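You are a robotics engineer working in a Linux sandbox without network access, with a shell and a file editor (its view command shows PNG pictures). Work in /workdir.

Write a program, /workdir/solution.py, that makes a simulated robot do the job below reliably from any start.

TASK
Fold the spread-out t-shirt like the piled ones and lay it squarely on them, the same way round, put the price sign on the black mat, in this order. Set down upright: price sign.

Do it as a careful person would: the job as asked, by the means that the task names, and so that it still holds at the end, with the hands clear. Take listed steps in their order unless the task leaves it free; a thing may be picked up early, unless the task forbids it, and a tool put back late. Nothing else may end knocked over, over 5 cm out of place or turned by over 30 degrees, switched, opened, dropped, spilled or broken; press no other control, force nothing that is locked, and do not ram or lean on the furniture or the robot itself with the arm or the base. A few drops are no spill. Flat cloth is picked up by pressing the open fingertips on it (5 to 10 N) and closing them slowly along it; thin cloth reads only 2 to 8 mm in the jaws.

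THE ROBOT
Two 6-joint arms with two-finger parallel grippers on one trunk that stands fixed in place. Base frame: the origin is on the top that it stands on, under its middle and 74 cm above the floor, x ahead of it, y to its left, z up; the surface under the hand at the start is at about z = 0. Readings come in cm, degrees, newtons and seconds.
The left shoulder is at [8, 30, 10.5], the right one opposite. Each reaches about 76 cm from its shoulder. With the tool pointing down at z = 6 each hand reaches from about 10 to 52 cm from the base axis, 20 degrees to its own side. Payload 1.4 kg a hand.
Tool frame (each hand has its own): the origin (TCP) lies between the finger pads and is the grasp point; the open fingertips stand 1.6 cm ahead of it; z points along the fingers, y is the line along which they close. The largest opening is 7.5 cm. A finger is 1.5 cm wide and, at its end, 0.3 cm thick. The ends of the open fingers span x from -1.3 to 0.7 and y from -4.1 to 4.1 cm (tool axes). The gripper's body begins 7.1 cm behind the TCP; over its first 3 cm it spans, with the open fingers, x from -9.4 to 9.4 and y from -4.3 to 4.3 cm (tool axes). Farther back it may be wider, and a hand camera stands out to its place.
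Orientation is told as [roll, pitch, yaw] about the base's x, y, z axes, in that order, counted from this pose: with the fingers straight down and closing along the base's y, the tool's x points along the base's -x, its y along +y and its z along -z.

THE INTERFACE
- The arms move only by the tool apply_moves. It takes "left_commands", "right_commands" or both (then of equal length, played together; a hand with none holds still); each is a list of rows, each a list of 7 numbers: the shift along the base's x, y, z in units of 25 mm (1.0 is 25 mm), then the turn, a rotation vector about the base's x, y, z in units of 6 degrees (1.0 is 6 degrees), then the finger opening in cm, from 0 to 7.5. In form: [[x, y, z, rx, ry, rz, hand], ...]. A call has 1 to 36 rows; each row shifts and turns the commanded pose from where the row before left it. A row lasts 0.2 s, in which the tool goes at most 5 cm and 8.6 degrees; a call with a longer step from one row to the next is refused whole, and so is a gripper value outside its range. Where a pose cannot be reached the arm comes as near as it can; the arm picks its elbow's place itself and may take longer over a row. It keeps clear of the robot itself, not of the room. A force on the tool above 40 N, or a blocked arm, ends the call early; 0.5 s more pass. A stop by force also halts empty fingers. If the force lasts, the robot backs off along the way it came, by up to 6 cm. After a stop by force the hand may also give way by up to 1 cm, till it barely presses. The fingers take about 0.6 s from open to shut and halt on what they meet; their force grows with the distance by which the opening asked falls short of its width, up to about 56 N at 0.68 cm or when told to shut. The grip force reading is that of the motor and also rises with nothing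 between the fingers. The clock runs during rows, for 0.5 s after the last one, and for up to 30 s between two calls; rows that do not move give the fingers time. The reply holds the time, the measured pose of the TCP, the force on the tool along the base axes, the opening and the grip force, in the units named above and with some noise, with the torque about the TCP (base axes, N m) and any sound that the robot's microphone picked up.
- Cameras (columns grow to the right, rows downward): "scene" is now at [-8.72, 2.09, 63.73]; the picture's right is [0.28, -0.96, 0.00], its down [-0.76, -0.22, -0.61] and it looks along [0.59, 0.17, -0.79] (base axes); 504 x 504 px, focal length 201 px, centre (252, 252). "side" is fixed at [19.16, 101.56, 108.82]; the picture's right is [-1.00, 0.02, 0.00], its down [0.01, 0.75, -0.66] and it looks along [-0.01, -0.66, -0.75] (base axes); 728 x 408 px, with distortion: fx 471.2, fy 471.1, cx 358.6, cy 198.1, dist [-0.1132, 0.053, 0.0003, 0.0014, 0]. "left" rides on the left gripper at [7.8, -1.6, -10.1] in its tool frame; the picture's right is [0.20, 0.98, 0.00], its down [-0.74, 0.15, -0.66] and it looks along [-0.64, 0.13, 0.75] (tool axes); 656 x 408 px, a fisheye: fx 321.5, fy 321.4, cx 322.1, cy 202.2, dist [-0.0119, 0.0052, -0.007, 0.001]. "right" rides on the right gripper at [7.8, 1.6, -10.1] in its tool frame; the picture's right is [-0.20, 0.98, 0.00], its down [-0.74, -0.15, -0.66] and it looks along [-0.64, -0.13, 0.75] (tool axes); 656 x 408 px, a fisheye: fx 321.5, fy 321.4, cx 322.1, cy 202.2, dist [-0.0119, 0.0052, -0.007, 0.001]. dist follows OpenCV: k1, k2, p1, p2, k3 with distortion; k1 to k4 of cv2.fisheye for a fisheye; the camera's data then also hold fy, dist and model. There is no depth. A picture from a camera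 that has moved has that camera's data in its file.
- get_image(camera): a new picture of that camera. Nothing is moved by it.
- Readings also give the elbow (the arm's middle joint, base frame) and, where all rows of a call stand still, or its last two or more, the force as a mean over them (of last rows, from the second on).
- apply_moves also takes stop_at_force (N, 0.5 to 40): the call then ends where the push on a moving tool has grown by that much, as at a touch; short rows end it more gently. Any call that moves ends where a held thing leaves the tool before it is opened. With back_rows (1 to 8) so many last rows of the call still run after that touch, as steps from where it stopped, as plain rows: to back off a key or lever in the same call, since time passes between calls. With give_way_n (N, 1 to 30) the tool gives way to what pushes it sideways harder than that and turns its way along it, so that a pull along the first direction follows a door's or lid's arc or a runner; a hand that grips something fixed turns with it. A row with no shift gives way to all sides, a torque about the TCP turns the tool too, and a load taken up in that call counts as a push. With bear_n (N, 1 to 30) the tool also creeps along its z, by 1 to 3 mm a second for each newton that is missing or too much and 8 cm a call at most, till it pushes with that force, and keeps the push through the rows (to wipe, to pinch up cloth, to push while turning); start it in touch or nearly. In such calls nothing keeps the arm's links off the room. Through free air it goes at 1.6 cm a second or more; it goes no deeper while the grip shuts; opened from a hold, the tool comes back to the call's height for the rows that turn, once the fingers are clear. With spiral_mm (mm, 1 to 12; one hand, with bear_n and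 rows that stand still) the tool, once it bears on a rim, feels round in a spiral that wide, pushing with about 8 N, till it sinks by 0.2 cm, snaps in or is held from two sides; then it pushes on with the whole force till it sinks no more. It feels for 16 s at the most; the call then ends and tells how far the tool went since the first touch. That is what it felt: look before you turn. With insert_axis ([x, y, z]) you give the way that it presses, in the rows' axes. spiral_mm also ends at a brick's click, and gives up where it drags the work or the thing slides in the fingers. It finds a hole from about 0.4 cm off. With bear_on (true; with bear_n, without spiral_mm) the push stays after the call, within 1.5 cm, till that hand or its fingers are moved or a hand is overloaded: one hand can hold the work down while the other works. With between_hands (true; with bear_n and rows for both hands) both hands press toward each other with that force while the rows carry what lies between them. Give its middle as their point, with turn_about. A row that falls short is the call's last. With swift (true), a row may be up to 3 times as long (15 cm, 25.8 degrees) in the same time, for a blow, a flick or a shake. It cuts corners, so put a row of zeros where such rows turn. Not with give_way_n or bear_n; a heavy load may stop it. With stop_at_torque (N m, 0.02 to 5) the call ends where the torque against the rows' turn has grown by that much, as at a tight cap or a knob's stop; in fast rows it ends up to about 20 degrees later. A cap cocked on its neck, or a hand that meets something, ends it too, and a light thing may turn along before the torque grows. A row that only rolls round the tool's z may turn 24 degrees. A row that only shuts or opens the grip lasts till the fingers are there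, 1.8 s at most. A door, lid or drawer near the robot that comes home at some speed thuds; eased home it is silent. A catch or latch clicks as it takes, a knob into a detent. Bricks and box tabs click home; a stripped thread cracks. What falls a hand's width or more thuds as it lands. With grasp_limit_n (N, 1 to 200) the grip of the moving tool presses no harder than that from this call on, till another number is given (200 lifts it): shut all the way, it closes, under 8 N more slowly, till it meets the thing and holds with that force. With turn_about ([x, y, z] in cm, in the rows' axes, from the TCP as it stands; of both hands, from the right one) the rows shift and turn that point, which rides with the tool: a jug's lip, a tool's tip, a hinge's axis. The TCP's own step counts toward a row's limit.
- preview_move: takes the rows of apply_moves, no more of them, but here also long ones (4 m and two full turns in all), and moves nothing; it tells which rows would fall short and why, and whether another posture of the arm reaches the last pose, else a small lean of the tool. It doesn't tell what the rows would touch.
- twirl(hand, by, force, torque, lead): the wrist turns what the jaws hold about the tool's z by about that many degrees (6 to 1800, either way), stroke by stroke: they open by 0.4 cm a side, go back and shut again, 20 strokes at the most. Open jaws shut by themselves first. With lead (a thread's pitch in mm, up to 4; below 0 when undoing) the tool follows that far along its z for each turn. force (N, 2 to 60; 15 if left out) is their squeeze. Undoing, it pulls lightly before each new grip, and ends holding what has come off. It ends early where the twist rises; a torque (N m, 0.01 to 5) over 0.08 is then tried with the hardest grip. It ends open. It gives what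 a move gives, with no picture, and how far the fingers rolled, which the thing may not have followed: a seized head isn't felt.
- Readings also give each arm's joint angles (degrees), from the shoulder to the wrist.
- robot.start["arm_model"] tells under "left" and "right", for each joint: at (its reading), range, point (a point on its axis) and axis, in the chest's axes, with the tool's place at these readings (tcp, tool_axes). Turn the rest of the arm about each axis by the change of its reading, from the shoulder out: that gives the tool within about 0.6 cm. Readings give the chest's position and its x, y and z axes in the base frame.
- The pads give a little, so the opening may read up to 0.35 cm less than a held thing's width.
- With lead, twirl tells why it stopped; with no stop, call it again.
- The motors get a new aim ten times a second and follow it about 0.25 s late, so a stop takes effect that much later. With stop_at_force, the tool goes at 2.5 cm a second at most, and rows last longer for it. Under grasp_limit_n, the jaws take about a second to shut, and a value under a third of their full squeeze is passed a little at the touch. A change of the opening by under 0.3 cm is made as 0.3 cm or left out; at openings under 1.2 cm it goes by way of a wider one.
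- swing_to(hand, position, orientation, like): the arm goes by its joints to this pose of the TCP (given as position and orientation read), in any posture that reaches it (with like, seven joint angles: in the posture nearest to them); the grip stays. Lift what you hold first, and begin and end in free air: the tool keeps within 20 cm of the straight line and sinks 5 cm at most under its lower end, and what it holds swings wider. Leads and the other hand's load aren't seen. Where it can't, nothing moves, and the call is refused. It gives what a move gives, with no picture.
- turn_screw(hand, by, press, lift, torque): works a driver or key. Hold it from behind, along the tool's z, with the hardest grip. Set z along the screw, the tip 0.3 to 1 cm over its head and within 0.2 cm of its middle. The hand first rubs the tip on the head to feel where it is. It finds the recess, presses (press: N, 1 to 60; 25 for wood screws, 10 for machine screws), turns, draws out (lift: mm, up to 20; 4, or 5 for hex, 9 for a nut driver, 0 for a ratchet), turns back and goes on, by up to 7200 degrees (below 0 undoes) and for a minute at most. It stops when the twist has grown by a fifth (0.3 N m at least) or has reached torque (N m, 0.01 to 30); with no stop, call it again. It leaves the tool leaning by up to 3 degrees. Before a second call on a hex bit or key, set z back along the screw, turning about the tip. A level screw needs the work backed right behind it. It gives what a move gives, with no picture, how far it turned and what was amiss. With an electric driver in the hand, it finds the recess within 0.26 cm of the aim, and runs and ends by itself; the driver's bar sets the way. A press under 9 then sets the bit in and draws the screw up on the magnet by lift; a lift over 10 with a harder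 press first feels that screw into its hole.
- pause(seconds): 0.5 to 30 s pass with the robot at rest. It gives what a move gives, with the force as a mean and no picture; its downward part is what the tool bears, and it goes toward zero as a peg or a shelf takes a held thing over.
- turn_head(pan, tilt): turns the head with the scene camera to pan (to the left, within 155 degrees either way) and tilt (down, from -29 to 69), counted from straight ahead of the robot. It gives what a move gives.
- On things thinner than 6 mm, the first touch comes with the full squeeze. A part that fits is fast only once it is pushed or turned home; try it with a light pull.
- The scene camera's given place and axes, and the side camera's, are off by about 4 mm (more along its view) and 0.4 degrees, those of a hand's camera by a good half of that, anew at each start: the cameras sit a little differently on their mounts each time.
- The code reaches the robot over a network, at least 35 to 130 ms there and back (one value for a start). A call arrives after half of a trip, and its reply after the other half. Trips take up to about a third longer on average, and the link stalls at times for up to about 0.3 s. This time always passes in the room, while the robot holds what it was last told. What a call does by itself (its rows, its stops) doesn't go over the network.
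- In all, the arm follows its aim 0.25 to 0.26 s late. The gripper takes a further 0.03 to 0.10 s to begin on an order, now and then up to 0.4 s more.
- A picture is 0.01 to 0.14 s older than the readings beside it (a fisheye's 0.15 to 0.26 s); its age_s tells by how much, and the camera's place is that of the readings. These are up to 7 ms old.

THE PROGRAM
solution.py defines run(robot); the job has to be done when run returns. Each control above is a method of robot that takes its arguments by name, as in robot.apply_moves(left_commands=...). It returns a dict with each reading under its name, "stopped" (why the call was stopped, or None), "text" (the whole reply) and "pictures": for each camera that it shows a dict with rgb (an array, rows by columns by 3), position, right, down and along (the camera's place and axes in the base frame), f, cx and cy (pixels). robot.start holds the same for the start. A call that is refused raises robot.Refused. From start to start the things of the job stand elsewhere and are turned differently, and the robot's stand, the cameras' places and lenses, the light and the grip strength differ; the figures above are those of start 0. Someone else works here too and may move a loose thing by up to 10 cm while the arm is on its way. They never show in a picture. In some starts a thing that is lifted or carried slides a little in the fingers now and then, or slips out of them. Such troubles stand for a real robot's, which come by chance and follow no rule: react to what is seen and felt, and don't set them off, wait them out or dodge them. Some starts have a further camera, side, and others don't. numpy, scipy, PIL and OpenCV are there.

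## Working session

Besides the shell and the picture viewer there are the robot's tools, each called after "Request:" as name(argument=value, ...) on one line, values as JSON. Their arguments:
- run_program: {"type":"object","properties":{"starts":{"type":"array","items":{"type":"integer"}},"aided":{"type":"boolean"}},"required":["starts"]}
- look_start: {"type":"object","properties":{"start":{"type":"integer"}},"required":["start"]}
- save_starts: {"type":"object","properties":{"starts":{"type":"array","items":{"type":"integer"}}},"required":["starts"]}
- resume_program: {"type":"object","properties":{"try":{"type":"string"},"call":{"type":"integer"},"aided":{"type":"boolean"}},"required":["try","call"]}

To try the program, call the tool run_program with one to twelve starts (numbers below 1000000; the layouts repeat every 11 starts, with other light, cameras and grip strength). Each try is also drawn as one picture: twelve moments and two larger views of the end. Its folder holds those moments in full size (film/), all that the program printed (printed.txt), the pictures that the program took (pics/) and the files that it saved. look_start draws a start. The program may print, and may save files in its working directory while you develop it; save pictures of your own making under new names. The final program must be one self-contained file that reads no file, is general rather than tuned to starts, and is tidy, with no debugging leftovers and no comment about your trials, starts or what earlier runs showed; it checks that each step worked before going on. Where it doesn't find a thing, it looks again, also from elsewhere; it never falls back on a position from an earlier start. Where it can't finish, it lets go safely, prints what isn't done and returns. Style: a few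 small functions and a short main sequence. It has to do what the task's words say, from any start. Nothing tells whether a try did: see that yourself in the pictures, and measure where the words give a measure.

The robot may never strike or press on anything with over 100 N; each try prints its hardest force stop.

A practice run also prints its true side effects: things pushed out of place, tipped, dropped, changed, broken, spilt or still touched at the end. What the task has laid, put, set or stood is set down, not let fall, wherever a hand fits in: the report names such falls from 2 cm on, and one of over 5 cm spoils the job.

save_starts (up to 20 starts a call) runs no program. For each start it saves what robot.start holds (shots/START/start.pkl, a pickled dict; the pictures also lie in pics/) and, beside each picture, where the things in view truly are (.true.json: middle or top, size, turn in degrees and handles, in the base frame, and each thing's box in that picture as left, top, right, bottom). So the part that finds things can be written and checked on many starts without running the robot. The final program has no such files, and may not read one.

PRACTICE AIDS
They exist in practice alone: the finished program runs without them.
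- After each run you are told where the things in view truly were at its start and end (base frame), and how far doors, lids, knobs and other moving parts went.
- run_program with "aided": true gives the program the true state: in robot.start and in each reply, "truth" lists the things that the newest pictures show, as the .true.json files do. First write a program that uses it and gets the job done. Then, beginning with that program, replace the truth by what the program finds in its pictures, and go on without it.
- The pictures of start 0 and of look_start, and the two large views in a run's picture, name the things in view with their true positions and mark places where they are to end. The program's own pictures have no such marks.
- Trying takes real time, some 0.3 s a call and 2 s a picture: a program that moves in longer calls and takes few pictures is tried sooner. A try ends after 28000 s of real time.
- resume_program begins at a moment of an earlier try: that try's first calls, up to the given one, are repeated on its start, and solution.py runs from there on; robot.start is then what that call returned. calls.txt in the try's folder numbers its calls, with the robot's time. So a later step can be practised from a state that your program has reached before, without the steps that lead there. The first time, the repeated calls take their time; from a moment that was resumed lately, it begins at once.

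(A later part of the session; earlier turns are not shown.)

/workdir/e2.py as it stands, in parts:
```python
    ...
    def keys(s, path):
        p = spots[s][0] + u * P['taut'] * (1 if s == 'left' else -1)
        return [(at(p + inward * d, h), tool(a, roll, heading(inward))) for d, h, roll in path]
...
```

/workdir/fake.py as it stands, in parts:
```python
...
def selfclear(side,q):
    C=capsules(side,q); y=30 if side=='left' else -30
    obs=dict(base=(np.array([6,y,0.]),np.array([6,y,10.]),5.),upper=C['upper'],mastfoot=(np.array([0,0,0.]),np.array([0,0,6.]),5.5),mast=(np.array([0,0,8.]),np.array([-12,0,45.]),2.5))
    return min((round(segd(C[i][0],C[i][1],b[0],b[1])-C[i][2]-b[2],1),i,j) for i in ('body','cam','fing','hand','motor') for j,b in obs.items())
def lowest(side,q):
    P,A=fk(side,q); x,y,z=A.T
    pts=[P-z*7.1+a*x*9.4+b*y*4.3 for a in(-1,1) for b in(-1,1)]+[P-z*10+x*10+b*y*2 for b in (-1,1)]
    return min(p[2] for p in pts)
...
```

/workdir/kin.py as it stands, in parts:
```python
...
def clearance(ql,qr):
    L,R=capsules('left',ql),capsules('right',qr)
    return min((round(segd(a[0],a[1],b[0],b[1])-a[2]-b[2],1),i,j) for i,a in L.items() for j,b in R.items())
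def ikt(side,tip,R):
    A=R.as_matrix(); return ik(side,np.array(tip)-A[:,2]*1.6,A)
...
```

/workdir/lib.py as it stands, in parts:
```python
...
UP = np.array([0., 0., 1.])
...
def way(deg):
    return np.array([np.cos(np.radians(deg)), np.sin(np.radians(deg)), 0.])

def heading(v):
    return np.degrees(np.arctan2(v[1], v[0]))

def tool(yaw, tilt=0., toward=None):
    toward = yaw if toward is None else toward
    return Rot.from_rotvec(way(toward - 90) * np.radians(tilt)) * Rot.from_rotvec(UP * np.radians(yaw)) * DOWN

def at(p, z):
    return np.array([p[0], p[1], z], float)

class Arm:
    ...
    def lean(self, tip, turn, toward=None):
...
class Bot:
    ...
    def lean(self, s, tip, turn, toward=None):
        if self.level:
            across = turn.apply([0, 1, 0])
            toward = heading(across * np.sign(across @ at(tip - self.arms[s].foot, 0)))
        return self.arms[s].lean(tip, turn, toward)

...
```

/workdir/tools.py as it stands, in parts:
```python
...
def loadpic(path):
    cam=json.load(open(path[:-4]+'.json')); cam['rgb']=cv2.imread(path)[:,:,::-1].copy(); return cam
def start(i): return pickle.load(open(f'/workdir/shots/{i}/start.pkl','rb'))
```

View /workdir/tmp/z.png

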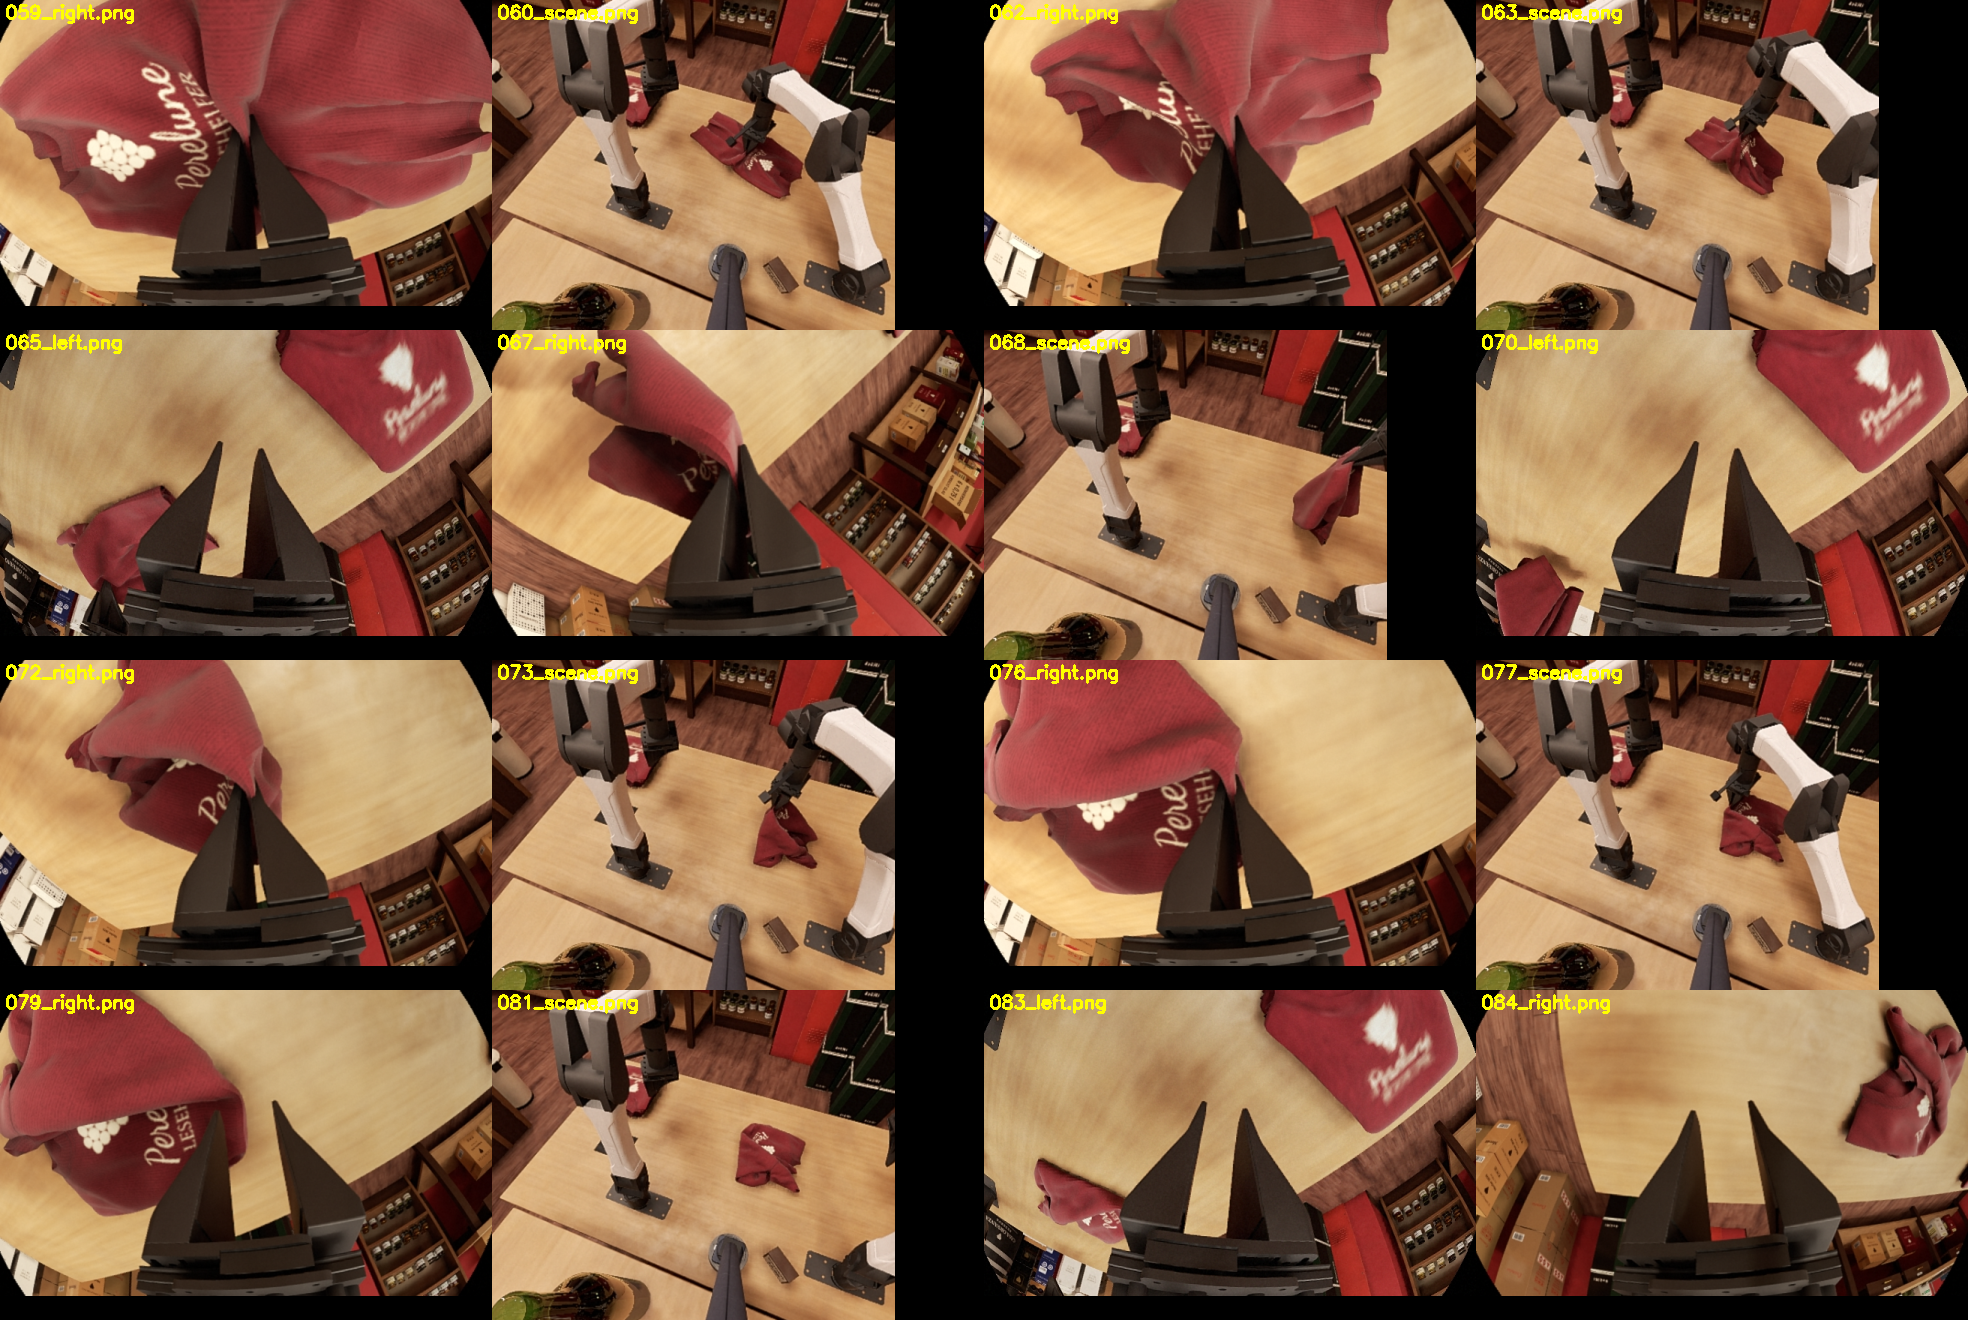

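```bash
cd /workdir && cat > tmp/k1.py <<'E'
import sys; sys.path.insert(0,'/workdir')
from lib import *
from kin import *
from fake import selfclear, lowest
S=start(0); arms={s:Arm(m,np.array(S['chest position'])) for s,m in S['arm_model'].items()}
def ev(tag,l,r):
    out=[]
    for s,(p,t) in (('left',l),('right',r)):
        t2=arms[s].lean(p,t); q,e=ikt(s,p,t2); out.append((q,e,np.degrees(np.arccos(-t2.apply(UP)[2]))))
    cl=clearance(out[0][0],out[1][0])
    print(f"{tag:34s} err {out[0][1]:.1f} {out[1][1]:.1f} tilt {out[0][2]:.0f} {out[1][2]:.0f} roll {out[0][0][6]:.0f} {out[1][0][6]:.0f} clear {cl} self {selfclear('left',out[0][0])[0]} {selfclear('right',out[1][0])[0]} low {lowest('left',out[0][0]):.1f} {lowest('right',out[1][0]):.1f}")
if __name__=='__main__':
  for a,c in ((71,[37,5.4,0]),(55,[37,5,0]),(35,[35,5,0]),(0,[35,3,0])):
    c=np.array(c,float); u,v=way(a),way(a+90)
    for name,tl,tr,w in (('L along R across',tool(a-90,28,a-90),tool(a),8),('both across',tool(a,35,a-90),tool(a,0 if a>50 else 25,a+90),9),('both along',tool(a-90,28,a-90),tool(a+90,10 if a>50 else 25,a+90),7.5)):
        for z,d in ((0.3,0),(24,-8)):
            ev(f'{a} {name} z{z}',(at(c+w*v+d*u,z),tl),(at(c-w*v+d*u,z),tr))
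E
python3 tmp/k1.py
```

```text
71 L along R across z0.3           err 0.0 0.0 tilt 28 10 roll 25 -28 clear (np.float64(3.2), 'motor', 'fore') self 12.6 15.0 low 3.6 7.1
71 L along R across z24            err 0.0 0.0 tilt 28 28 roll 37 -33 clear (np.float64(0.2), 'motor', 'fore') self 13.3 12.3 low 27.3 26.9
71 both across z0.3                err 0.0 0.0 tilt 35 11 roll 112 -29 clear (np.float64(12.3), 'motor', 'fore') self 11.0 15.4 low 5.0 6.9
71 both across z24                 err 2.2 0.0 tilt 35 28 roll 118 -34 clear (np.float64(9.6), 'motor', 'wrist') self 19.6 12.1 low 28.6 26.9
71 both along z0.3                 err 0.0 0.4 tilt 28 9 roll 25 -118 clear (np.float64(3.0), 'body', 'body') self 13.0 17.9 low 3.6 7.4
71 both along z24                  err 0.0 1.7 tilt 28 22 roll 37 -118 clear (np.float64(-0.7), 'motor', 'wrist') self 13.1 17.9 low 27.3 29.6
55 L along R across z0.3           err 0.0 0.0 tilt 28 6 roll 5 -15 clear (np.float64(5.6), 'motor', 'fore') self 10.4 12.4 low 3.6 7.9
55 L along R across z24            err 0.0 0.0 tilt 28 26 roll 19 -17 clear (np.float64(3.8), 'motor', 'wrist') self 11.6 10.0 low 27.3 27.3
55 both across z0.3                err 0.0 0.0 tilt 35 6 roll 86 -16 clear (np.float64(14.2), 'motor', 'wrist') self 11.4 12.1 low 5.0 7.9
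55 both across z24                 err 0.0 0.0 tilt 35 26 roll 104 -18 clear (np.float64(12.8), 'motor', 'wrist') self 16.9 10.0 low 28.7 27.3
55 both along z0.3                 err 0.0 0.0 tilt 28 10 roll 5 -104 clear (np.float64(3.4), 'body', 'body') self 10.9 18.5 low 3.6 7.2
55 both along z24                  err 0.0 0.0 tilt 28 22 roll 19 -107 clear (np.float64(3.1), 'body', 'body') self 11.7 17.7 low 27.3 30.1
35 L along R across z0.3           err 0.0 0.0 tilt 28 0 roll -19 5 clear (np.float64(6.8), 'motor', 'wrist') self 10.3 11.9 low 3.6 9.0
35 L along R across z24            err 0.0 0.0 tilt 28 23 roll -3 6 clear (np.float64(7.2), 'motor', 'motor') self 9.7 8.9 low 27.3 28.2
35 both across z0.3                err 0.0 0.0 tilt 35 25 roll 57 -6 clear (np.float64(15.6), 'fing', 'fing') self 13.3 12.0 low 5.0 6.4
35 both across z24                 err 0.0 0.0 tilt 35 36 roll 75 -9 clear (np.float64(15.7), 'fing', 'fing') self 16.6 9.4 low 28.7 25.5
35 both along z0.3                 err 0.0 0.0 tilt 28 25 roll -18 -89 clear (np.float64(6.4), 'body', 'body') self 10.7 20.1 low 3.6 4.2
35 both along z24                  err 0.0 0.0 tilt 28 33 roll -3 -89 clear (np.float64(7.4), 'body', 'body') self 9.8 17.7 low 27.3 25.8
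0 L along R across z0.3            err 0.0 0.0 tilt 28 0 roll -61 37 clear (np.float64(6.2), 'motor', 'motor') self 20.3 17.7 low 3.6 9.0
0 L along R across z24             err 0.0 0.0 tilt 31 21 roll -53 44 clear (np.float64(10.4), 'motor', 'motor') self 14.7 14.1 low 26.5 28.8
0 both across z0.3                 err 0.0 0.0 tilt 35 25 roll 15 28 clear (np.float64(15.6), 'fing', 'fing') self 13.5 17.0 low 5.0 6.4
0 both across z24                  err 0.0 0.0 tilt 36 27 roll 20 35 clear (np.float64(15.7), 'fing', 'fing') self 8.9 11.9 low 28.2 29.4
0 both along z0.3                  err 0.0 0.0 tilt 28 25 roll -60 -50 clear (np.float64(6.4), 'body', 'body') self 20.5 21.9 low 3.6 4.2
0 both along z24                   err 0.0 0.0 tilt 30 27 roll -52 -41 clear (np.float64(7.3), 'body', 'body') self 14.6 14.0 low 26.7 27.3
```

```bash
cd /workdir && python3 - <<'E'
import json,glob
for s in (3,6,5,7):
    f=sorted(glob.glob(f'runs/005_start{s}/pics/*scene*.json'))
    print(f[-2:])
    d=json.load(open(f[-1])); print(d.keys())
E
grep -n "truth" -c runs/005_start3/printed.txt; cat > tmp/k2.py <<'E'
from k1 import *
for a,c in ((55,[37,6,0]),(48,[37,6,0]),(40,[37,6,0])):
    c=np.array(c,float); u,v=way(a),way(a+90)
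    for tl,tr in ((0,0),(35,0),(20,20),(25,25),(30,30)):
        for z,d in ((0.3,0),(24,-8)):
            ev(f'{a} {tl} {tr} z{z}',(at(c+7.5*v+d*u,z),tool(a-90,tl,a-90)),(at(c-7.5*v+d*u,z),tool(a+90,tr,a+90)))
E
cd tmp && python3 k2.py | sed 's/np.float64//'
```

```text
['runs/005_start3/pics/042_scene.json', 'runs/005_start3/pics/050_scene.json']
dict_keys(['position', 'right', 'down', 'along', 'f', 'cx', 'cy', 'age_s'])
['runs/005_start6/pics/042_scene.json', 'runs/005_start6/pics/050_scene.json']
dict_keys(['position', 'right', 'down', 'along', 'f', 'cx', 'cy', 'age_s'])
['runs/005_start5/pics/042_scene.json', 'runs/005_start5/pics/050_scene.json']
dict_keys(['position', 'right', 'down', 'along', 'f', 'cx', 'cy', 'age_s'])
['runs/005_start7/pics/045_scene.json', 'runs/005_start7/pics/053_scene.json']
dict_keys(['position', 'right', 'down', 'along', 'f', 'cx', 'cy', 'age_s'])
0
55 0 0 z0.3                        err 0.0 0.0 tilt 0 0 roll 3 -99 clear ((-6.9), 'motor', 'wrist') self 12.1 19.0 low 9.0 9.0
55 0 0 z24                         err 0.0 0.0 tilt 22 20 roll 15 -101 clear ((-1.2), 'motor', 'motor') self 9.5 17.8 low 28.2 29.8
55 35 0 z0.3                       err 0.0 0.0 tilt 35 0 roll 4 -99 clear ((3.1), 'body', 'body') self 10.0 19.0 low 2.0 9.0
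55 35 0 z24                        err 0.0 0.0 tilt 35 20 roll 18 -101 clear ((2.9), 'body', 'body') self 13.2 17.8 low 25.7 29.8
55 20 20 z0.3                      err 0.0 0.0 tilt 20 20 roll 3 -108 clear ((3.6), 'body', 'body') self 11.0 17.8 low 5.3 5.2
55 20 20 z24                       err 0.0 0.0 tilt 23 28 roll 17 -112 clear ((4.1), 'body', 'body') self 9.8 17.7 low 28.3 28.2
55 25 25 z0.3                      err 0.0 0.0 tilt 25 24 roll 3 -111 clear ((5.6), 'body', 'body') self 10.5 17.9 low 4.2 4.1
55 25 25 z24                       err 0.0 0.0 tilt 25 31 roll 18 -115 clear ((5.4), 'body', 'body') self 10.6 17.6 low 27.9 27.2
55 30 30 z0.3                      err 0.0 0.0 tilt 30 29 roll 4 -114 clear ((7.5), 'body', 'body') self 10.1 17.8 low 3.1 3.0
55 30 30 z24                       err 0.0 0.3 tilt 30 36 roll 18 -118 clear ((7.2), 'body', 'body') self 12.0 17.8 low 26.8 26.2
48 0 0 z0.3                        err 0.0 0.0 tilt 0 0 roll -5 -92 clear ((-6.7), 'motor', 'motor') self 12.2 19.1 low 9.0 9.0
48 0 0 z24                         err 0.0 0.0 tilt 22 20 roll 8 -92 clear ((-1.4), 'motor', 'motor') self 8.9 17.7 low 28.3 30.2
48 35 0 z0.3                       err 0.0 0.0 tilt 35 0 roll -5 -92 clear ((3.1), 'body', 'body') self 10.1 19.1 low 2.0 9.0
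48 35 0 z24                        err 0.0 0.0 tilt 35 20 roll 10 -92 clear ((3.3), 'body', 'body') self 12.2 17.7 low 25.7 30.2
48 20 20 z0.3                      err 0.0 0.0 tilt 20 20 roll -5 -101 clear ((3.7), 'body', 'body') self 11.1 18.1 low 5.3 5.3
48 20 20 z24                       err 0.0 0.0 tilt 22 28 roll 9 -104 clear ((4.4), 'body', 'body') self 8.9 17.6 low 28.5 27.6
48 25 25 z0.3                      err 0.0 0.0 tilt 25 25 roll -5 -103 clear ((5.7), 'body', 'body') self 10.6 17.7 low 4.2 4.2
48 25 25 z24                       err 0.0 0.0 tilt 25 32 roll 9 -107 clear ((6.0), 'body', 'body') self 9.9 17.7 low 27.9 26.5
48 30 30 z0.3                      err 0.0 0.0 tilt 30 30 roll -5 -106 clear ((7.8), 'body', 'body') self 10.2 17.9 low 3.1 3.0
48 30 30 z24                       err 0.0 0.0 tilt 30 37 roll 10 -111 clear ((8.0), 'body', 'body') self 11.2 17.6 low 26.8 25.5
40 0 0 z0.3                        err 0.0 0.0 tilt 0 0 roll -13 -84 clear ((-6.7), 'motor', 'motor') self 12.7 19.3 low 9.0 9.0
40 0 0 z24                         err 0.0 0.0 tilt 22 20 roll -1 -83 clear ((-1.6), 'motor', 'motor') self 8.6 17.7 low 28.5 30.7
40 35 0 z0.3                       err 0.0 0.0 tilt 35 0 roll -16 -84 clear ((3.1), 'body', 'body') self 11.0 19.3 low 2.0 9.0
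40 35 0 z24                        err 0.0 0.0 tilt 35 20 roll -1 -83 clear ((3.3), 'motor', 'motor') self 11.5 17.7 low 25.7 30.7
40 20 20 z0.3                      err 0.0 0.0 tilt 20 20 roll -15 -93 clear ((3.7), 'body', 'body') self 12.0 19.1 low 5.3 5.3
40 20 20 z24                       err 0.0 0.0 tilt 22 29 roll -1 -94 clear ((4.9), 'body', 'body') self 8.6 17.6 low 28.5 27.1
40 25 25 z0.3                      err 0.0 0.0 tilt 25 25 roll -16 -95 clear ((5.7), 'body', 'body') self 11.4 18.9 low 4.2 4.2
40 25 25 z24                       err 0.0 0.0 tilt 25 33 roll -1 -97 clear ((6.5), 'body', 'body') self 9.4 17.7 low 27.9 26.0
40 30 30 z0.3                      err 0.0 0.0 tilt 30 30 roll -16 -97 clear ((7.8), 'body', 'body') self 11.1 18.7 low 3.1 3.1
40 30 30 z24                       err 0.0 0.0 tilt 30 37 roll -1 -100 clear ((8.6), 'body', 'body') self 10.6 17.6 low 26.8 24.9
```

```bash
cd /workdir && cat > vis.py <<'E'
CELL = .25
GRID = np.stack(np.meshgrid(np.arange(-8, 66, CELL), np.arange(-46, 72, CELL), [0.], indexing='ij'), -1)[:, :, 0]

def project(cam, points):
    x, y, z = np.moveaxis((points - cam['position']) @ np.array([cam['right'], cam['down'], cam['along']]).T, -1, 0)
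    r = np.hypot(x, y) + 1e-9
    angle = np.arctan2(r, z)
    scale = (angle * np.polyval([*cam['dist'][::-1], 1], angle ** 2) if cam.get('model') == 'fisheye' else np.tan(angle)) / r
    pixels = np.stack([cam['cx'] + cam['f'] * x * scale, cam['cy'] + cam.get('fy', cam['f']) * y * scale], -1) - .5
    return np.where(angle[..., None] < 1.2, pixels, -1e3).astype('f4')

def top_view(cam, z):
    return cv2.remap(cam['rgb'].astype('f4'), project(cam, GRID + UP * z), None, cv2.INTER_LINEAR)

def redness(rgb):
    return (rgb[..., 0] - rgb[..., 1]) / (rgb[..., 0] + 8)
E
cat > tmp/v1.py <<'E'
import sys; sys.path.insert(0,'/workdir')
exec(open('lib.py').read()); exec(open('vis.py').read())
from tools import loadpic, start
import glob, json
def frame(pts, a):
    for _ in range(3):
        u, v = pts @ way(a), pts @ way(a + 90)
        top, end = np.percentile(u, [.02, 99.5])
        rows = np.arange((top + end) / 2 + 1, end - 2, 1.)
        sides = np.array([[v[abs(u - r) < .5].min(), v[abs(u - r) < .5].max()] for r in rows])
        slope = np.polyfit(rows, sides.mean(1), 1)[0]
        a += np.degrees(np.arctan(slope))
    lo, hi = np.median(sides, 0)
    end = np.median([u[abs(v - c) < .5].max() for c in np.arange(lo + 1, hi - 1)])
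    return a, end * way(a) + (lo + hi) / 2 * way(a + 90), hi - lo, end - top
def blob(m):
    n, lab, st, _ = cv2.connectedComponentsWithStats(cv2.morphologyEx(m.astype('u1'), cv2.MORPH_OPEN, np.ones((3, 3))))
    return lab == 1 + np.argmax(st[1:, 4])
if __name__=='__main__':
  data=[]
  for s in range(8):
    t=[eval(l) for l in open(f'runs/005_start{s}/printed.txt') if l.startswith("{'own")][1]
    data.append((loadpic(glob.glob(f'runs/005_start{s}/pics/00[5-9]_scene.png')[0]),t))
  for th in (.5,.4,.33):
    print('th',th)
    for cam,t in data:
        im=top_view(cam,.3); r=redness(im)
        oc=np.array(t['own_corners']); oc[:,2]=0; hem=(oc[0]+oc[1])/2; a=heading(oc[1]-oc[0])-90
        m=blob((r>th)&(GRID[...,0]<59.5)&(GRID[...,0]>3)&(abs(GRID[...,1]-8)<30)&(im[...,0]>60))
        A,H,W,L=frame(GRID[m],a)
        neck=H-way(A)*(L-1.3)
        print(f'da {A-a:5.1f} hem', H-hem, 'neck',neck-at(t['neck'],0),f'dW {W-np.linalg.norm(oc[1]-oc[0]):.1f} dL {L-1.3-np.linalg.norm(hem-at(t["neck"],0)):.1f}  table {np.median(r[120:240,40:100]):.2f} cloth {np.median(r[m]):.2f}')
E
python3 tmp/v1.py
```

```text
th 0.5
da  -0.2 hem [ 0.1 -0.1  0. ] neck [1.2 0.6 0. ] dW -1.1 dL -1.0  table 0.17 cloth 0.57
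da   0.1 hem [-1.5  0.1  0. ] neck [-0.7  1.2  0. ] dW -1.7 dL -1.4  table 0.17 cloth 0.56
da  14.2 hem [-7.8  2.3  0. ] neck [3.4 0.9 0. ] dW -7.6 dL -0.6  table 0.12 cloth 0.53
da  -0.1 hem [-1.1 -0.9  0. ] neck [-0.1  0.2  0. ] dW -1.6 dL -1.4  table 0.23 cloth 0.60
da  -0.0 hem [-0.3 -0.3  0. ] neck [0.8 0.2 0. ] dW -1.2 dL -1.0  table 0.21 cloth 0.59
da   0.2 hem [-0.9  0.3  0. ] neck [0.3 0.6 0. ] dW -1.5 dL -0.7  table 0.14 cloth 0.54
da  -0.0 hem [0.3 0.6 0. ] neck [0.8 0.6 0. ] dW -0.7 dL -0.2  table 0.16 cloth 0.57
da   0.3 hem [-0.9  0.4  0. ] neck [0.3 0.6 0. ] dW -1.3 dL -0.5  table 0.16 cloth 0.55
th 0.4
da  -0.4 hem [0.4 0.1 0. ] neck [1.1 0.3 0. ] dW -0.5 dL -0.5  table 0.17 cloth 0.57
da  -0.2 hem [-1.3  0.1  0. ] neck [-0.8  1.1  0. ] dW -1.1 dL -1.1  table 0.17 cloth 0.56
da  -0.6 hem [-0.7 -1.2  0. ] neck [ 0.1 -0.3  0. ] dW -1.3 dL -1.1  table 0.12 cloth 0.52
da  -0.2 hem [-1.  -0.8  0. ] neck [-0.1 -0.   0. ] dW -1.2 dL -1.0  table 0.23 cloth 0.60
da  -0.2 hem [-0.2 -0.2  0. ] neck [0.8 0.2 0. ] dW -0.8 dL -0.7  table 0.21 cloth 0.59
da  -0.1 hem [-0.4  0.2  0. ] neck [0.5 0.4 0. ] dW -0.5 dL -0.5  table 0.14 cloth 0.54
da  -0.4 hem [0.6 0.6 0. ] neck [0.8 0.4 0. ] dW -0.1 dL 0.2  table 0.16 cloth 0.56
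da   0.2 hem [-0.6  0.5  0. ] neck [0.5 0.5 0. ] dW -0.7 dL -0.3  table 0.16 cloth 0.55
th 0.33
da  -0.4 hem [0.5 0.2 0. ] neck [1.2 0.2 0. ] dW -0.2 dL -0.2  table 0.17 cloth 0.57
da  -0.3 hem [-1.1  0.2  0. ] neck [-0.8  1.   0. ] dW -0.9 dL -0.8  table 0.17 cloth 0.56
da  -0.6 hem [-0.6 -1.1  0. ] neck [ 0.1 -0.4  0. ] dW -1.0 dL -0.8  table 0.12 cloth 0.52
da  -0.1 hem [-0.9 -0.6  0. ] neck [-0.  -0.1  0. ] dW -0.9 dL -0.8  table 0.23 cloth 0.60
da  -0.1 hem [-0.1 -0.1  0. ] neck [0.8 0.1 0. ] dW -0.5 dL -0.5  table 0.21 cloth 0.59
da  -0.2 hem [-0.3  0.3  0. ] neck [0.5 0.4 0. ] dW -0.4 dL -0.3  table 0.14 cloth 0.54
da  -0.3 hem [0.7 0.7 0. ] neck [0.9 0.3 0. ] dW 0.1 dL 0.4  table 0.16 cloth 0.56
da   0.1 hem [-0.5  0.6  0. ] neck [0.4 0.5 0. ] dW -0.5 dL -0.2  table 0.16 cloth 0.55
```

```bash
cd /workdir && cat > tmp/v2.py <<'E'
exec(open('tmp/v1.py').read().split("if __name__")[0])
from scipy.optimize import least_squares
from scipy import ndimage as ndi
import re
def tipof(cam, side):
    # tool frame from camera
    c=np.array([7.8,-1.6 if side=='left' else 1.6,-10.1]); sg=1 if side=='left' else -1
    Rc=np.array([[.2*sg,.98,0],[-.74,.15*sg,-.66],[-.64,.13*sg,.75]])
    A=np.array([cam['right'],cam['down'],cam['along']]).T@Rc
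    return np.array(cam['position'])-A@c+A[:,2]*1.6
def fit(cam, side, segs):
    rgb=cam['rgb'].astype('f4'); red=(redness(rgb)>.36)&(rgb[...,0]>45); tab=(redness(rgb)<.33)&(rgb[...,0]>110)
    sd=ndi.distance_transform_edt(~red)-ndi.distance_transform_edt(red)
    other=ndi.binary_dilation(ndi.binary_opening(~red&~tab,iterations=2),iterations=10)
    P=np.vstack([np.linspace(a,b,60) for a,b in segs]); P[:,2]=.25
    tip=tipof(cam,side)
    def cam2(x):
        R=Rot.from_rotvec(np.radians(x[3:])); c=dict(cam); c['position']=tip+x[:3]+R.apply(np.array(cam['position'])-tip)
        for k in('right','down','along'): c[k]=R.apply(cam[k])
        return c
    x=np.zeros(6)
    for it in range(4):
        uv=project(cam2(x),P); ok=(uv[:,0]>25)&(uv[:,0]<630)&(uv[:,1]>3)&(uv[:,1]<404)
        ok[ok]=~other[uv[ok,1].astype(int),uv[ok,0].astype(int)]
        def f(x):
            c=cam2(x); d=(P[ok]-c['position'])@np.array([c['right'],c['down'],c['along']]).T
            r=np.hypot(d[:,0],d[:,1]); t=np.arctan2(r,d[:,2]); s=t*np.polyval([*c['dist'][::-1],1],t*t)/r
            return np.r_[ndi.map_coordinates(sd,[c['cy']+c['fy']*d[:,1]*s-.5,c['cx']+c['f']*d[:,0]*s-.5],order=1,mode='nearest'),x[:3]*2,x[3:]*.4]
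        r=least_squares(f,x,loss='soft_l1',diff_step=None,x_scale=[1,1,1,3,3,3]); x=r.x
    return tip,x,np.median(abs(r.fun[:-6])),ok.sum()
if __name__=='__main__':
  for s in range(8):
    t=[eval(l) for l in open(f'runs/005_start{s}/printed.txt') if l.startswith("{'own")][1]
    oc=np.array(t['own_corners']); oc[:,2]=0; a=heading(oc[1]-oc[0])-90; u,v=way(a),way(a+90); N=at(t['neck'],0)
    segs=[(oc[0],oc[1]),(oc[0],oc[0]-24*u),(oc[1],oc[1]-24*u)]
    for sg,tp in ((1,oc[2]),(-1,oc[3])):
        segs+=[(N-1.3*u+sg*5.5*v,N+2.3*u+sg*13.3*v),(N+2.3*u+sg*13.3*v,tp),(tp,N+17.5*u+sg*20.5*v)]
    for side,n in (('left','010'),('right','011')):
        f=glob.glob(f'runs/005_start{s}/pics/01[01]_{side}.png')[0]
        tip,x,res,n=fit(loadpic(f),side,segs)
        print(s,side,tip,'err',x[:3].round(1),x[3:].round(1),round(res,1),n)
E
python3 tmp/v2.py
```

```text
0 left [31.2 29.7  3.9] err [-0.5 -0.   0. ] [-2.4  1.2 -0.9] 0.4 69
0 right [18.5 -5.7  4.4] err [ 0.2 -1.3 -1.6] [ 3.5  0.4 -1. ] 1.5 375
1 left [30.9 29.9  3.8] err [-0.4  0.2  0.4] [-0.5  0.1 -0.5] 0.4 69
1 right [18.3 -5.9  4.3] err [ 1.1 -1.5 -1.3] [ 1.3 -0.9  1.2] 1.7 370
2 left [30.7 30.4  4.1] err [-0.3 -0.5  0.8] [ 0.5  2.5 -5.2] 0.3 72
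2 right [19.2 -5.8  4.3] err [ 0.6 -0.  -1.6] [ 5.1 -1.7  0.3] 1.6 370
3 left [50.5 24.4  4.2] err [-0.3  0.7  0.3] [ 0.5 -0.2 -0.8] 0.5 87
3 right [ 37.1 -11.4   4.1] err [-0.2 -0.1 -0.9] [0.  0.2 1.5] 1.4 275
4 left [32.1 29.5  4.1] err [-0.6  0.4  0.1] [ 0.8 -1.6 -0.6] 0.4 71
4 right [16.5 -5.3  4.4] err [ 0.  -3.4  2.2] [ 0.6  3.2 -1.3] 2.7 349
5 left [31.7 30.2  3.9] err [-0.3  0.4  0.6] [-1.2  3.  -1.6] 0.5 72
5 right [18.2 -5.   4.5] err [ 0.5 -0.8 -1.7] [ 2.4 -4.9 -2.1] 1.6 348
6 left [50.1 23.7  4.3] err [ 0.1  0.2 -0.3] [ 4.8  1.  -4.6] 0.5 89
6 right [ 37.1 -12.    4.5] err [-0.5 -0.4 -1. ] [-1.6  0.7 -0.5] 1.2 254
7 left [30.4 30.3  3.9] err [-0.3  0.3  0.4] [-1.1  0.6 -4.2] 0.5 71
7 right [20.1 -5.6  4.2] err [ 0.5  0.7 -0.9] [ 2.8 -2.4  0.9] 2.1 313
```

```bash
cd /workdir && cat > vis.py <<'E'
CELL = .25
GRID = np.stack(np.meshgrid(np.arange(-8, 66, CELL), np.arange(-46, 72, CELL), [0.], indexing='ij'), -1)[:, :, 0]

def project(cam, points):
    x, y, z = np.moveaxis((points - cam['position']) @ np.array([cam['right'], cam['down'], cam['along']]).T, -1, 0)
    r = np.hypot(x, y) + 1e-9
    angle = np.arctan2(r, z)
    scale = (angle * np.polyval([*cam['dist'][::-1], 1], angle ** 2) if cam.get('model') == 'fisheye' else np.tan(angle)) / r
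    pixels = np.stack([cam['cx'] + cam['f'] * x * scale, cam['cy'] + cam.get('fy', cam['f']) * y * scale], -1) - .5
    return np.where(angle[..., None] < 1.2, pixels, -1e3).astype('f4')

def top_view(cam, z):
    return cv2.remap(cam['rgb'].astype('f4'), project(cam, GRID + UP * z), None, cv2.INTER_LINEAR)

def redness(rgb):
    return (rgb[..., 0] - rgb[..., 1]) / (rgb[..., 0] + 8)

def disk(cm):
    return cv2.getStructuringElement(cv2.MORPH_ELLIPSE, (int(cm / CELL) | 1,) * 2)

def blobs(mask, cm=1.):
    count, labels = cv2.connectedComponents(cv2.morphologyEx(mask.astype('u1'), cv2.MORPH_OPEN, disk(cm)))
    return [labels == i for i in range(1, count)]

def hull(mask):
    return cv2.fillConvexPoly(np.zeros(mask.shape, 'u1'), cv2.convexHull(cv2.findNonZero(mask.astype('u1'))), 1) > 0

def cloth_points(cam, z, near):
    rgb = top_view(cam, z)
    red = redness(rgb)
    wood = np.median(red[rgb[..., 1] > np.percentile(rgb[..., 1], 70)])
    table = hull(max(blobs((abs(red - wood) < .08) & (rgb[..., 1] > .7 * np.percentile(rgb[..., 1], 80)), 2), key=np.sum))
    parts = blobs((red > wood + .17) & (rgb[..., 0] > 45) & (rgb[..., 2] > .9 * rgb[..., 1]) & table, 1.5)
    return GRID[max(parts, key=lambda m: np.exp(-(np.linalg.norm(GRID[m] - near, axis=1) / 15) ** 2).sum())]

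class Shape:
    def __init__(self, points, a):
        for _ in range(3):
            u, v = points @ way(a), points @ way(a + 90)
            top, end = np.percentile(u, [.02, 99.5])
            rows = np.arange((top + end) / 2 + 1, end - 2)
            sides = np.array([np.percentile(v[abs(u - r) < .5], [0, 100]) for r in rows])
            a += np.degrees(np.arctan(np.polyfit(rows, sides.mean(1), 1)[0]))
        low, high = np.median(sides, 0)
        end = np.median([u[abs(v - c) < .5].max() for c in np.arange(low + 1, high - 1)])
        self.a, self.u, self.v, self.width, self.length = a, way(a), way(a + 90), high - low, end - top
        self.centre = (top + end) / 2 * self.u + (low + high) / 2 * self.v

    def spot(self, u, v):
        return self.centre + u * self.u + v * self.v

    def __repr__(self):
        return f'<{self.centre[:2]} a={self.a:.1f} {self.length:.1f}x{self.width:.1f}>'
E
cat > tmp/v3.py <<'E'
import sys; sys.path.insert(0,'/workdir')
exec(open('lib.py').read()); exec(open('vis.py').read())
from tools import loadpic, start
import glob, json
for s in range(8):
    out=[]
    for f in sorted(glob.glob(f'runs/005_start{s}/pics/*_scene.png')):
        n=int(f.split('/')[-1][:3])
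        if n in (0,8,29,50,53,32,31) or n>48:
            t=time.time(); p=cloth_points(loadpic(f),.3,np.array([35,8,0])); out.append(Shape(p,5 if n==0 else 72))
    print(s,out,round(time.time()-t,2))
E
python3 tmp/v3.py
```

```text
0 [<[35.4 12.6] a=7.3 42.5x31.6>, <[35.3  8.4] a=71.6 42.3x31.9>, <[35.6  7.8] a=72.9 42.5x24.2>, <[32.4  7.5] a=72.6 42.5x17.0>] 0.03
1 [<[29.5  4.1] a=10.3 42.9x31.8>, <[33.5  8.7] a=70.7 42.3x31.7>, <[34.1  7.8] a=71.9 42.6x24.2>, <[31.3  7.9] a=72.4 42.4x18.4>] 0.04
2 [<[32.3  6.9] a=2.4 43.0x31.6>, <[34.5  7.9] a=72.5 42.0x31.7>, <[31.9  7.2] a=73.6 43.0x16.9>] 0.03
3 [<[35.1 11.1] a=4.2 41.3x31.1>, <[34.3  8.1] a=72.1 41.9x31.0>, <[34.7  6.5] a=71.1 41.8x25.2>, <[37.6  5.3] a=72.5 41.3x17.1>] 0.04
4 [<[34.3 11.3] a=6.5 42.8x31.6>, <[33.8  7.6] a=67.3 42.1x31.5>, <[35.2  6.5] a=71.0 42.0x23.9>, <[35.7  3.7] a=95.9 37.7x16.5>] 0.04
5 [<[32.5 12.5] a=3.0 43.5x31.9>, <[34.6  8.7] a=69.7 42.3x31.8>, <[35.4  8. ] a=71.9 43.0x24.2>, <[32.5  7.1] a=74.4 42.3x17.8>] 0.04
6 [<[35.7  5.3] a=1.4 44.1x32.3>, <[35.5  8.6] a=71.3 43.6x32.4>, <[36.2  7.8] a=73.6 43.3x26.1>, <[39.6  6.3] a=75.2 43.4x18.3>] 0.04
7 [<[30.9  9.3] a=0.9 43.0x31.7>, <[35.3  9.5] a=75.6 42.1x31.6>, <[32.5  9.7] a=75.3 42.9x19.0>] 0.04
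```

```bash
cd /workdir && python3 - <<'E'
s=open('vis.py').read()
s=s.replace("""    return GRID[max(parts, key=lambda m: np.exp(-(np.linalg.norm(GRID[m] - near, axis=1) / 15) ** 2).sum())]
""","""    core = max(parts, key=lambda m: np.exp(-(np.linalg.norm(GRID[m] - near, axis=1) / 15) ** 2).sum())
    return GRID[(cv2.dilate(core.astype('u1'), disk(2)) > 0) & (red > wood + .12) & table]
""")
open('vis.py','w').write(s)
E
python3 tmp/v3.py
```

```text
0 [<[35.4 12.1] a=-0.3 43.8x33.4>, <[35.4  8.3] a=71.6 44.2x33.4>, <[35.7  7.7] a=73.2 44.3x25.9>, <[32.5  7.4] a=72.9 44.3x18.7>] 0.04
1 [<[29.5  4.1] a=11.3 44.3x33.1>, <[33.6  8.6] a=71.0 43.6x32.7>, <[34.1  7.7] a=72.2 44.0x25.4>, <[31.3  7.8] a=72.5 43.8x19.5>] 0.04
2 [<[32.3  7.1] a=2.6 44.6x33.0>, <[34.5  7.8] a=72.8 43.5x32.8>, <[31.8  7.2] a=73.7 44.5x18.1>] 0.04
3 [<[34.7 11.1] a=3.8 42.2x32.8>, <[34.4  8. ] a=72.2 43.7x32.5>, <[34.8  6.4] a=71.0 43.4x26.6>, <[37.6  5.3] a=72.5 43.2x18.8>] 0.04
4 [<[34.3 11.3] a=6.9 44.7x33.2>, <[33.9  7.5] a=67.5 43.9x33.0>, <[35.3  6.4] a=71.0 43.8x25.6>, <[35.7  4.1] a=96.2 39.7x17.4>] 0.03
5 [<[32.6 12.7] a=3.2 45.0x33.4>, <[34.6  8.6] a=70.0 43.9x33.1>, <[35.5  7.9] a=72.3 44.5x25.6>, <[32.5  7. ] a=74.8 44.0x19.2>] 0.04
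6 [<[35.7  5.6] a=1.0 45.6x33.8>, <[35.6  8.5] a=71.5 45.1x33.6>, <[36.3  7.7] a=73.6 44.8x27.3>, <[39.5  6.1] a=75.1 45.1x19.7>] 0.04
7 [<[30.9  9.4] a=1.0 44.7x33.3>, <[35.4  9.4] a=75.8 43.8x33.0>, <[32.6  9.8] a=75.7 44.6x20.5>] 0.04
```

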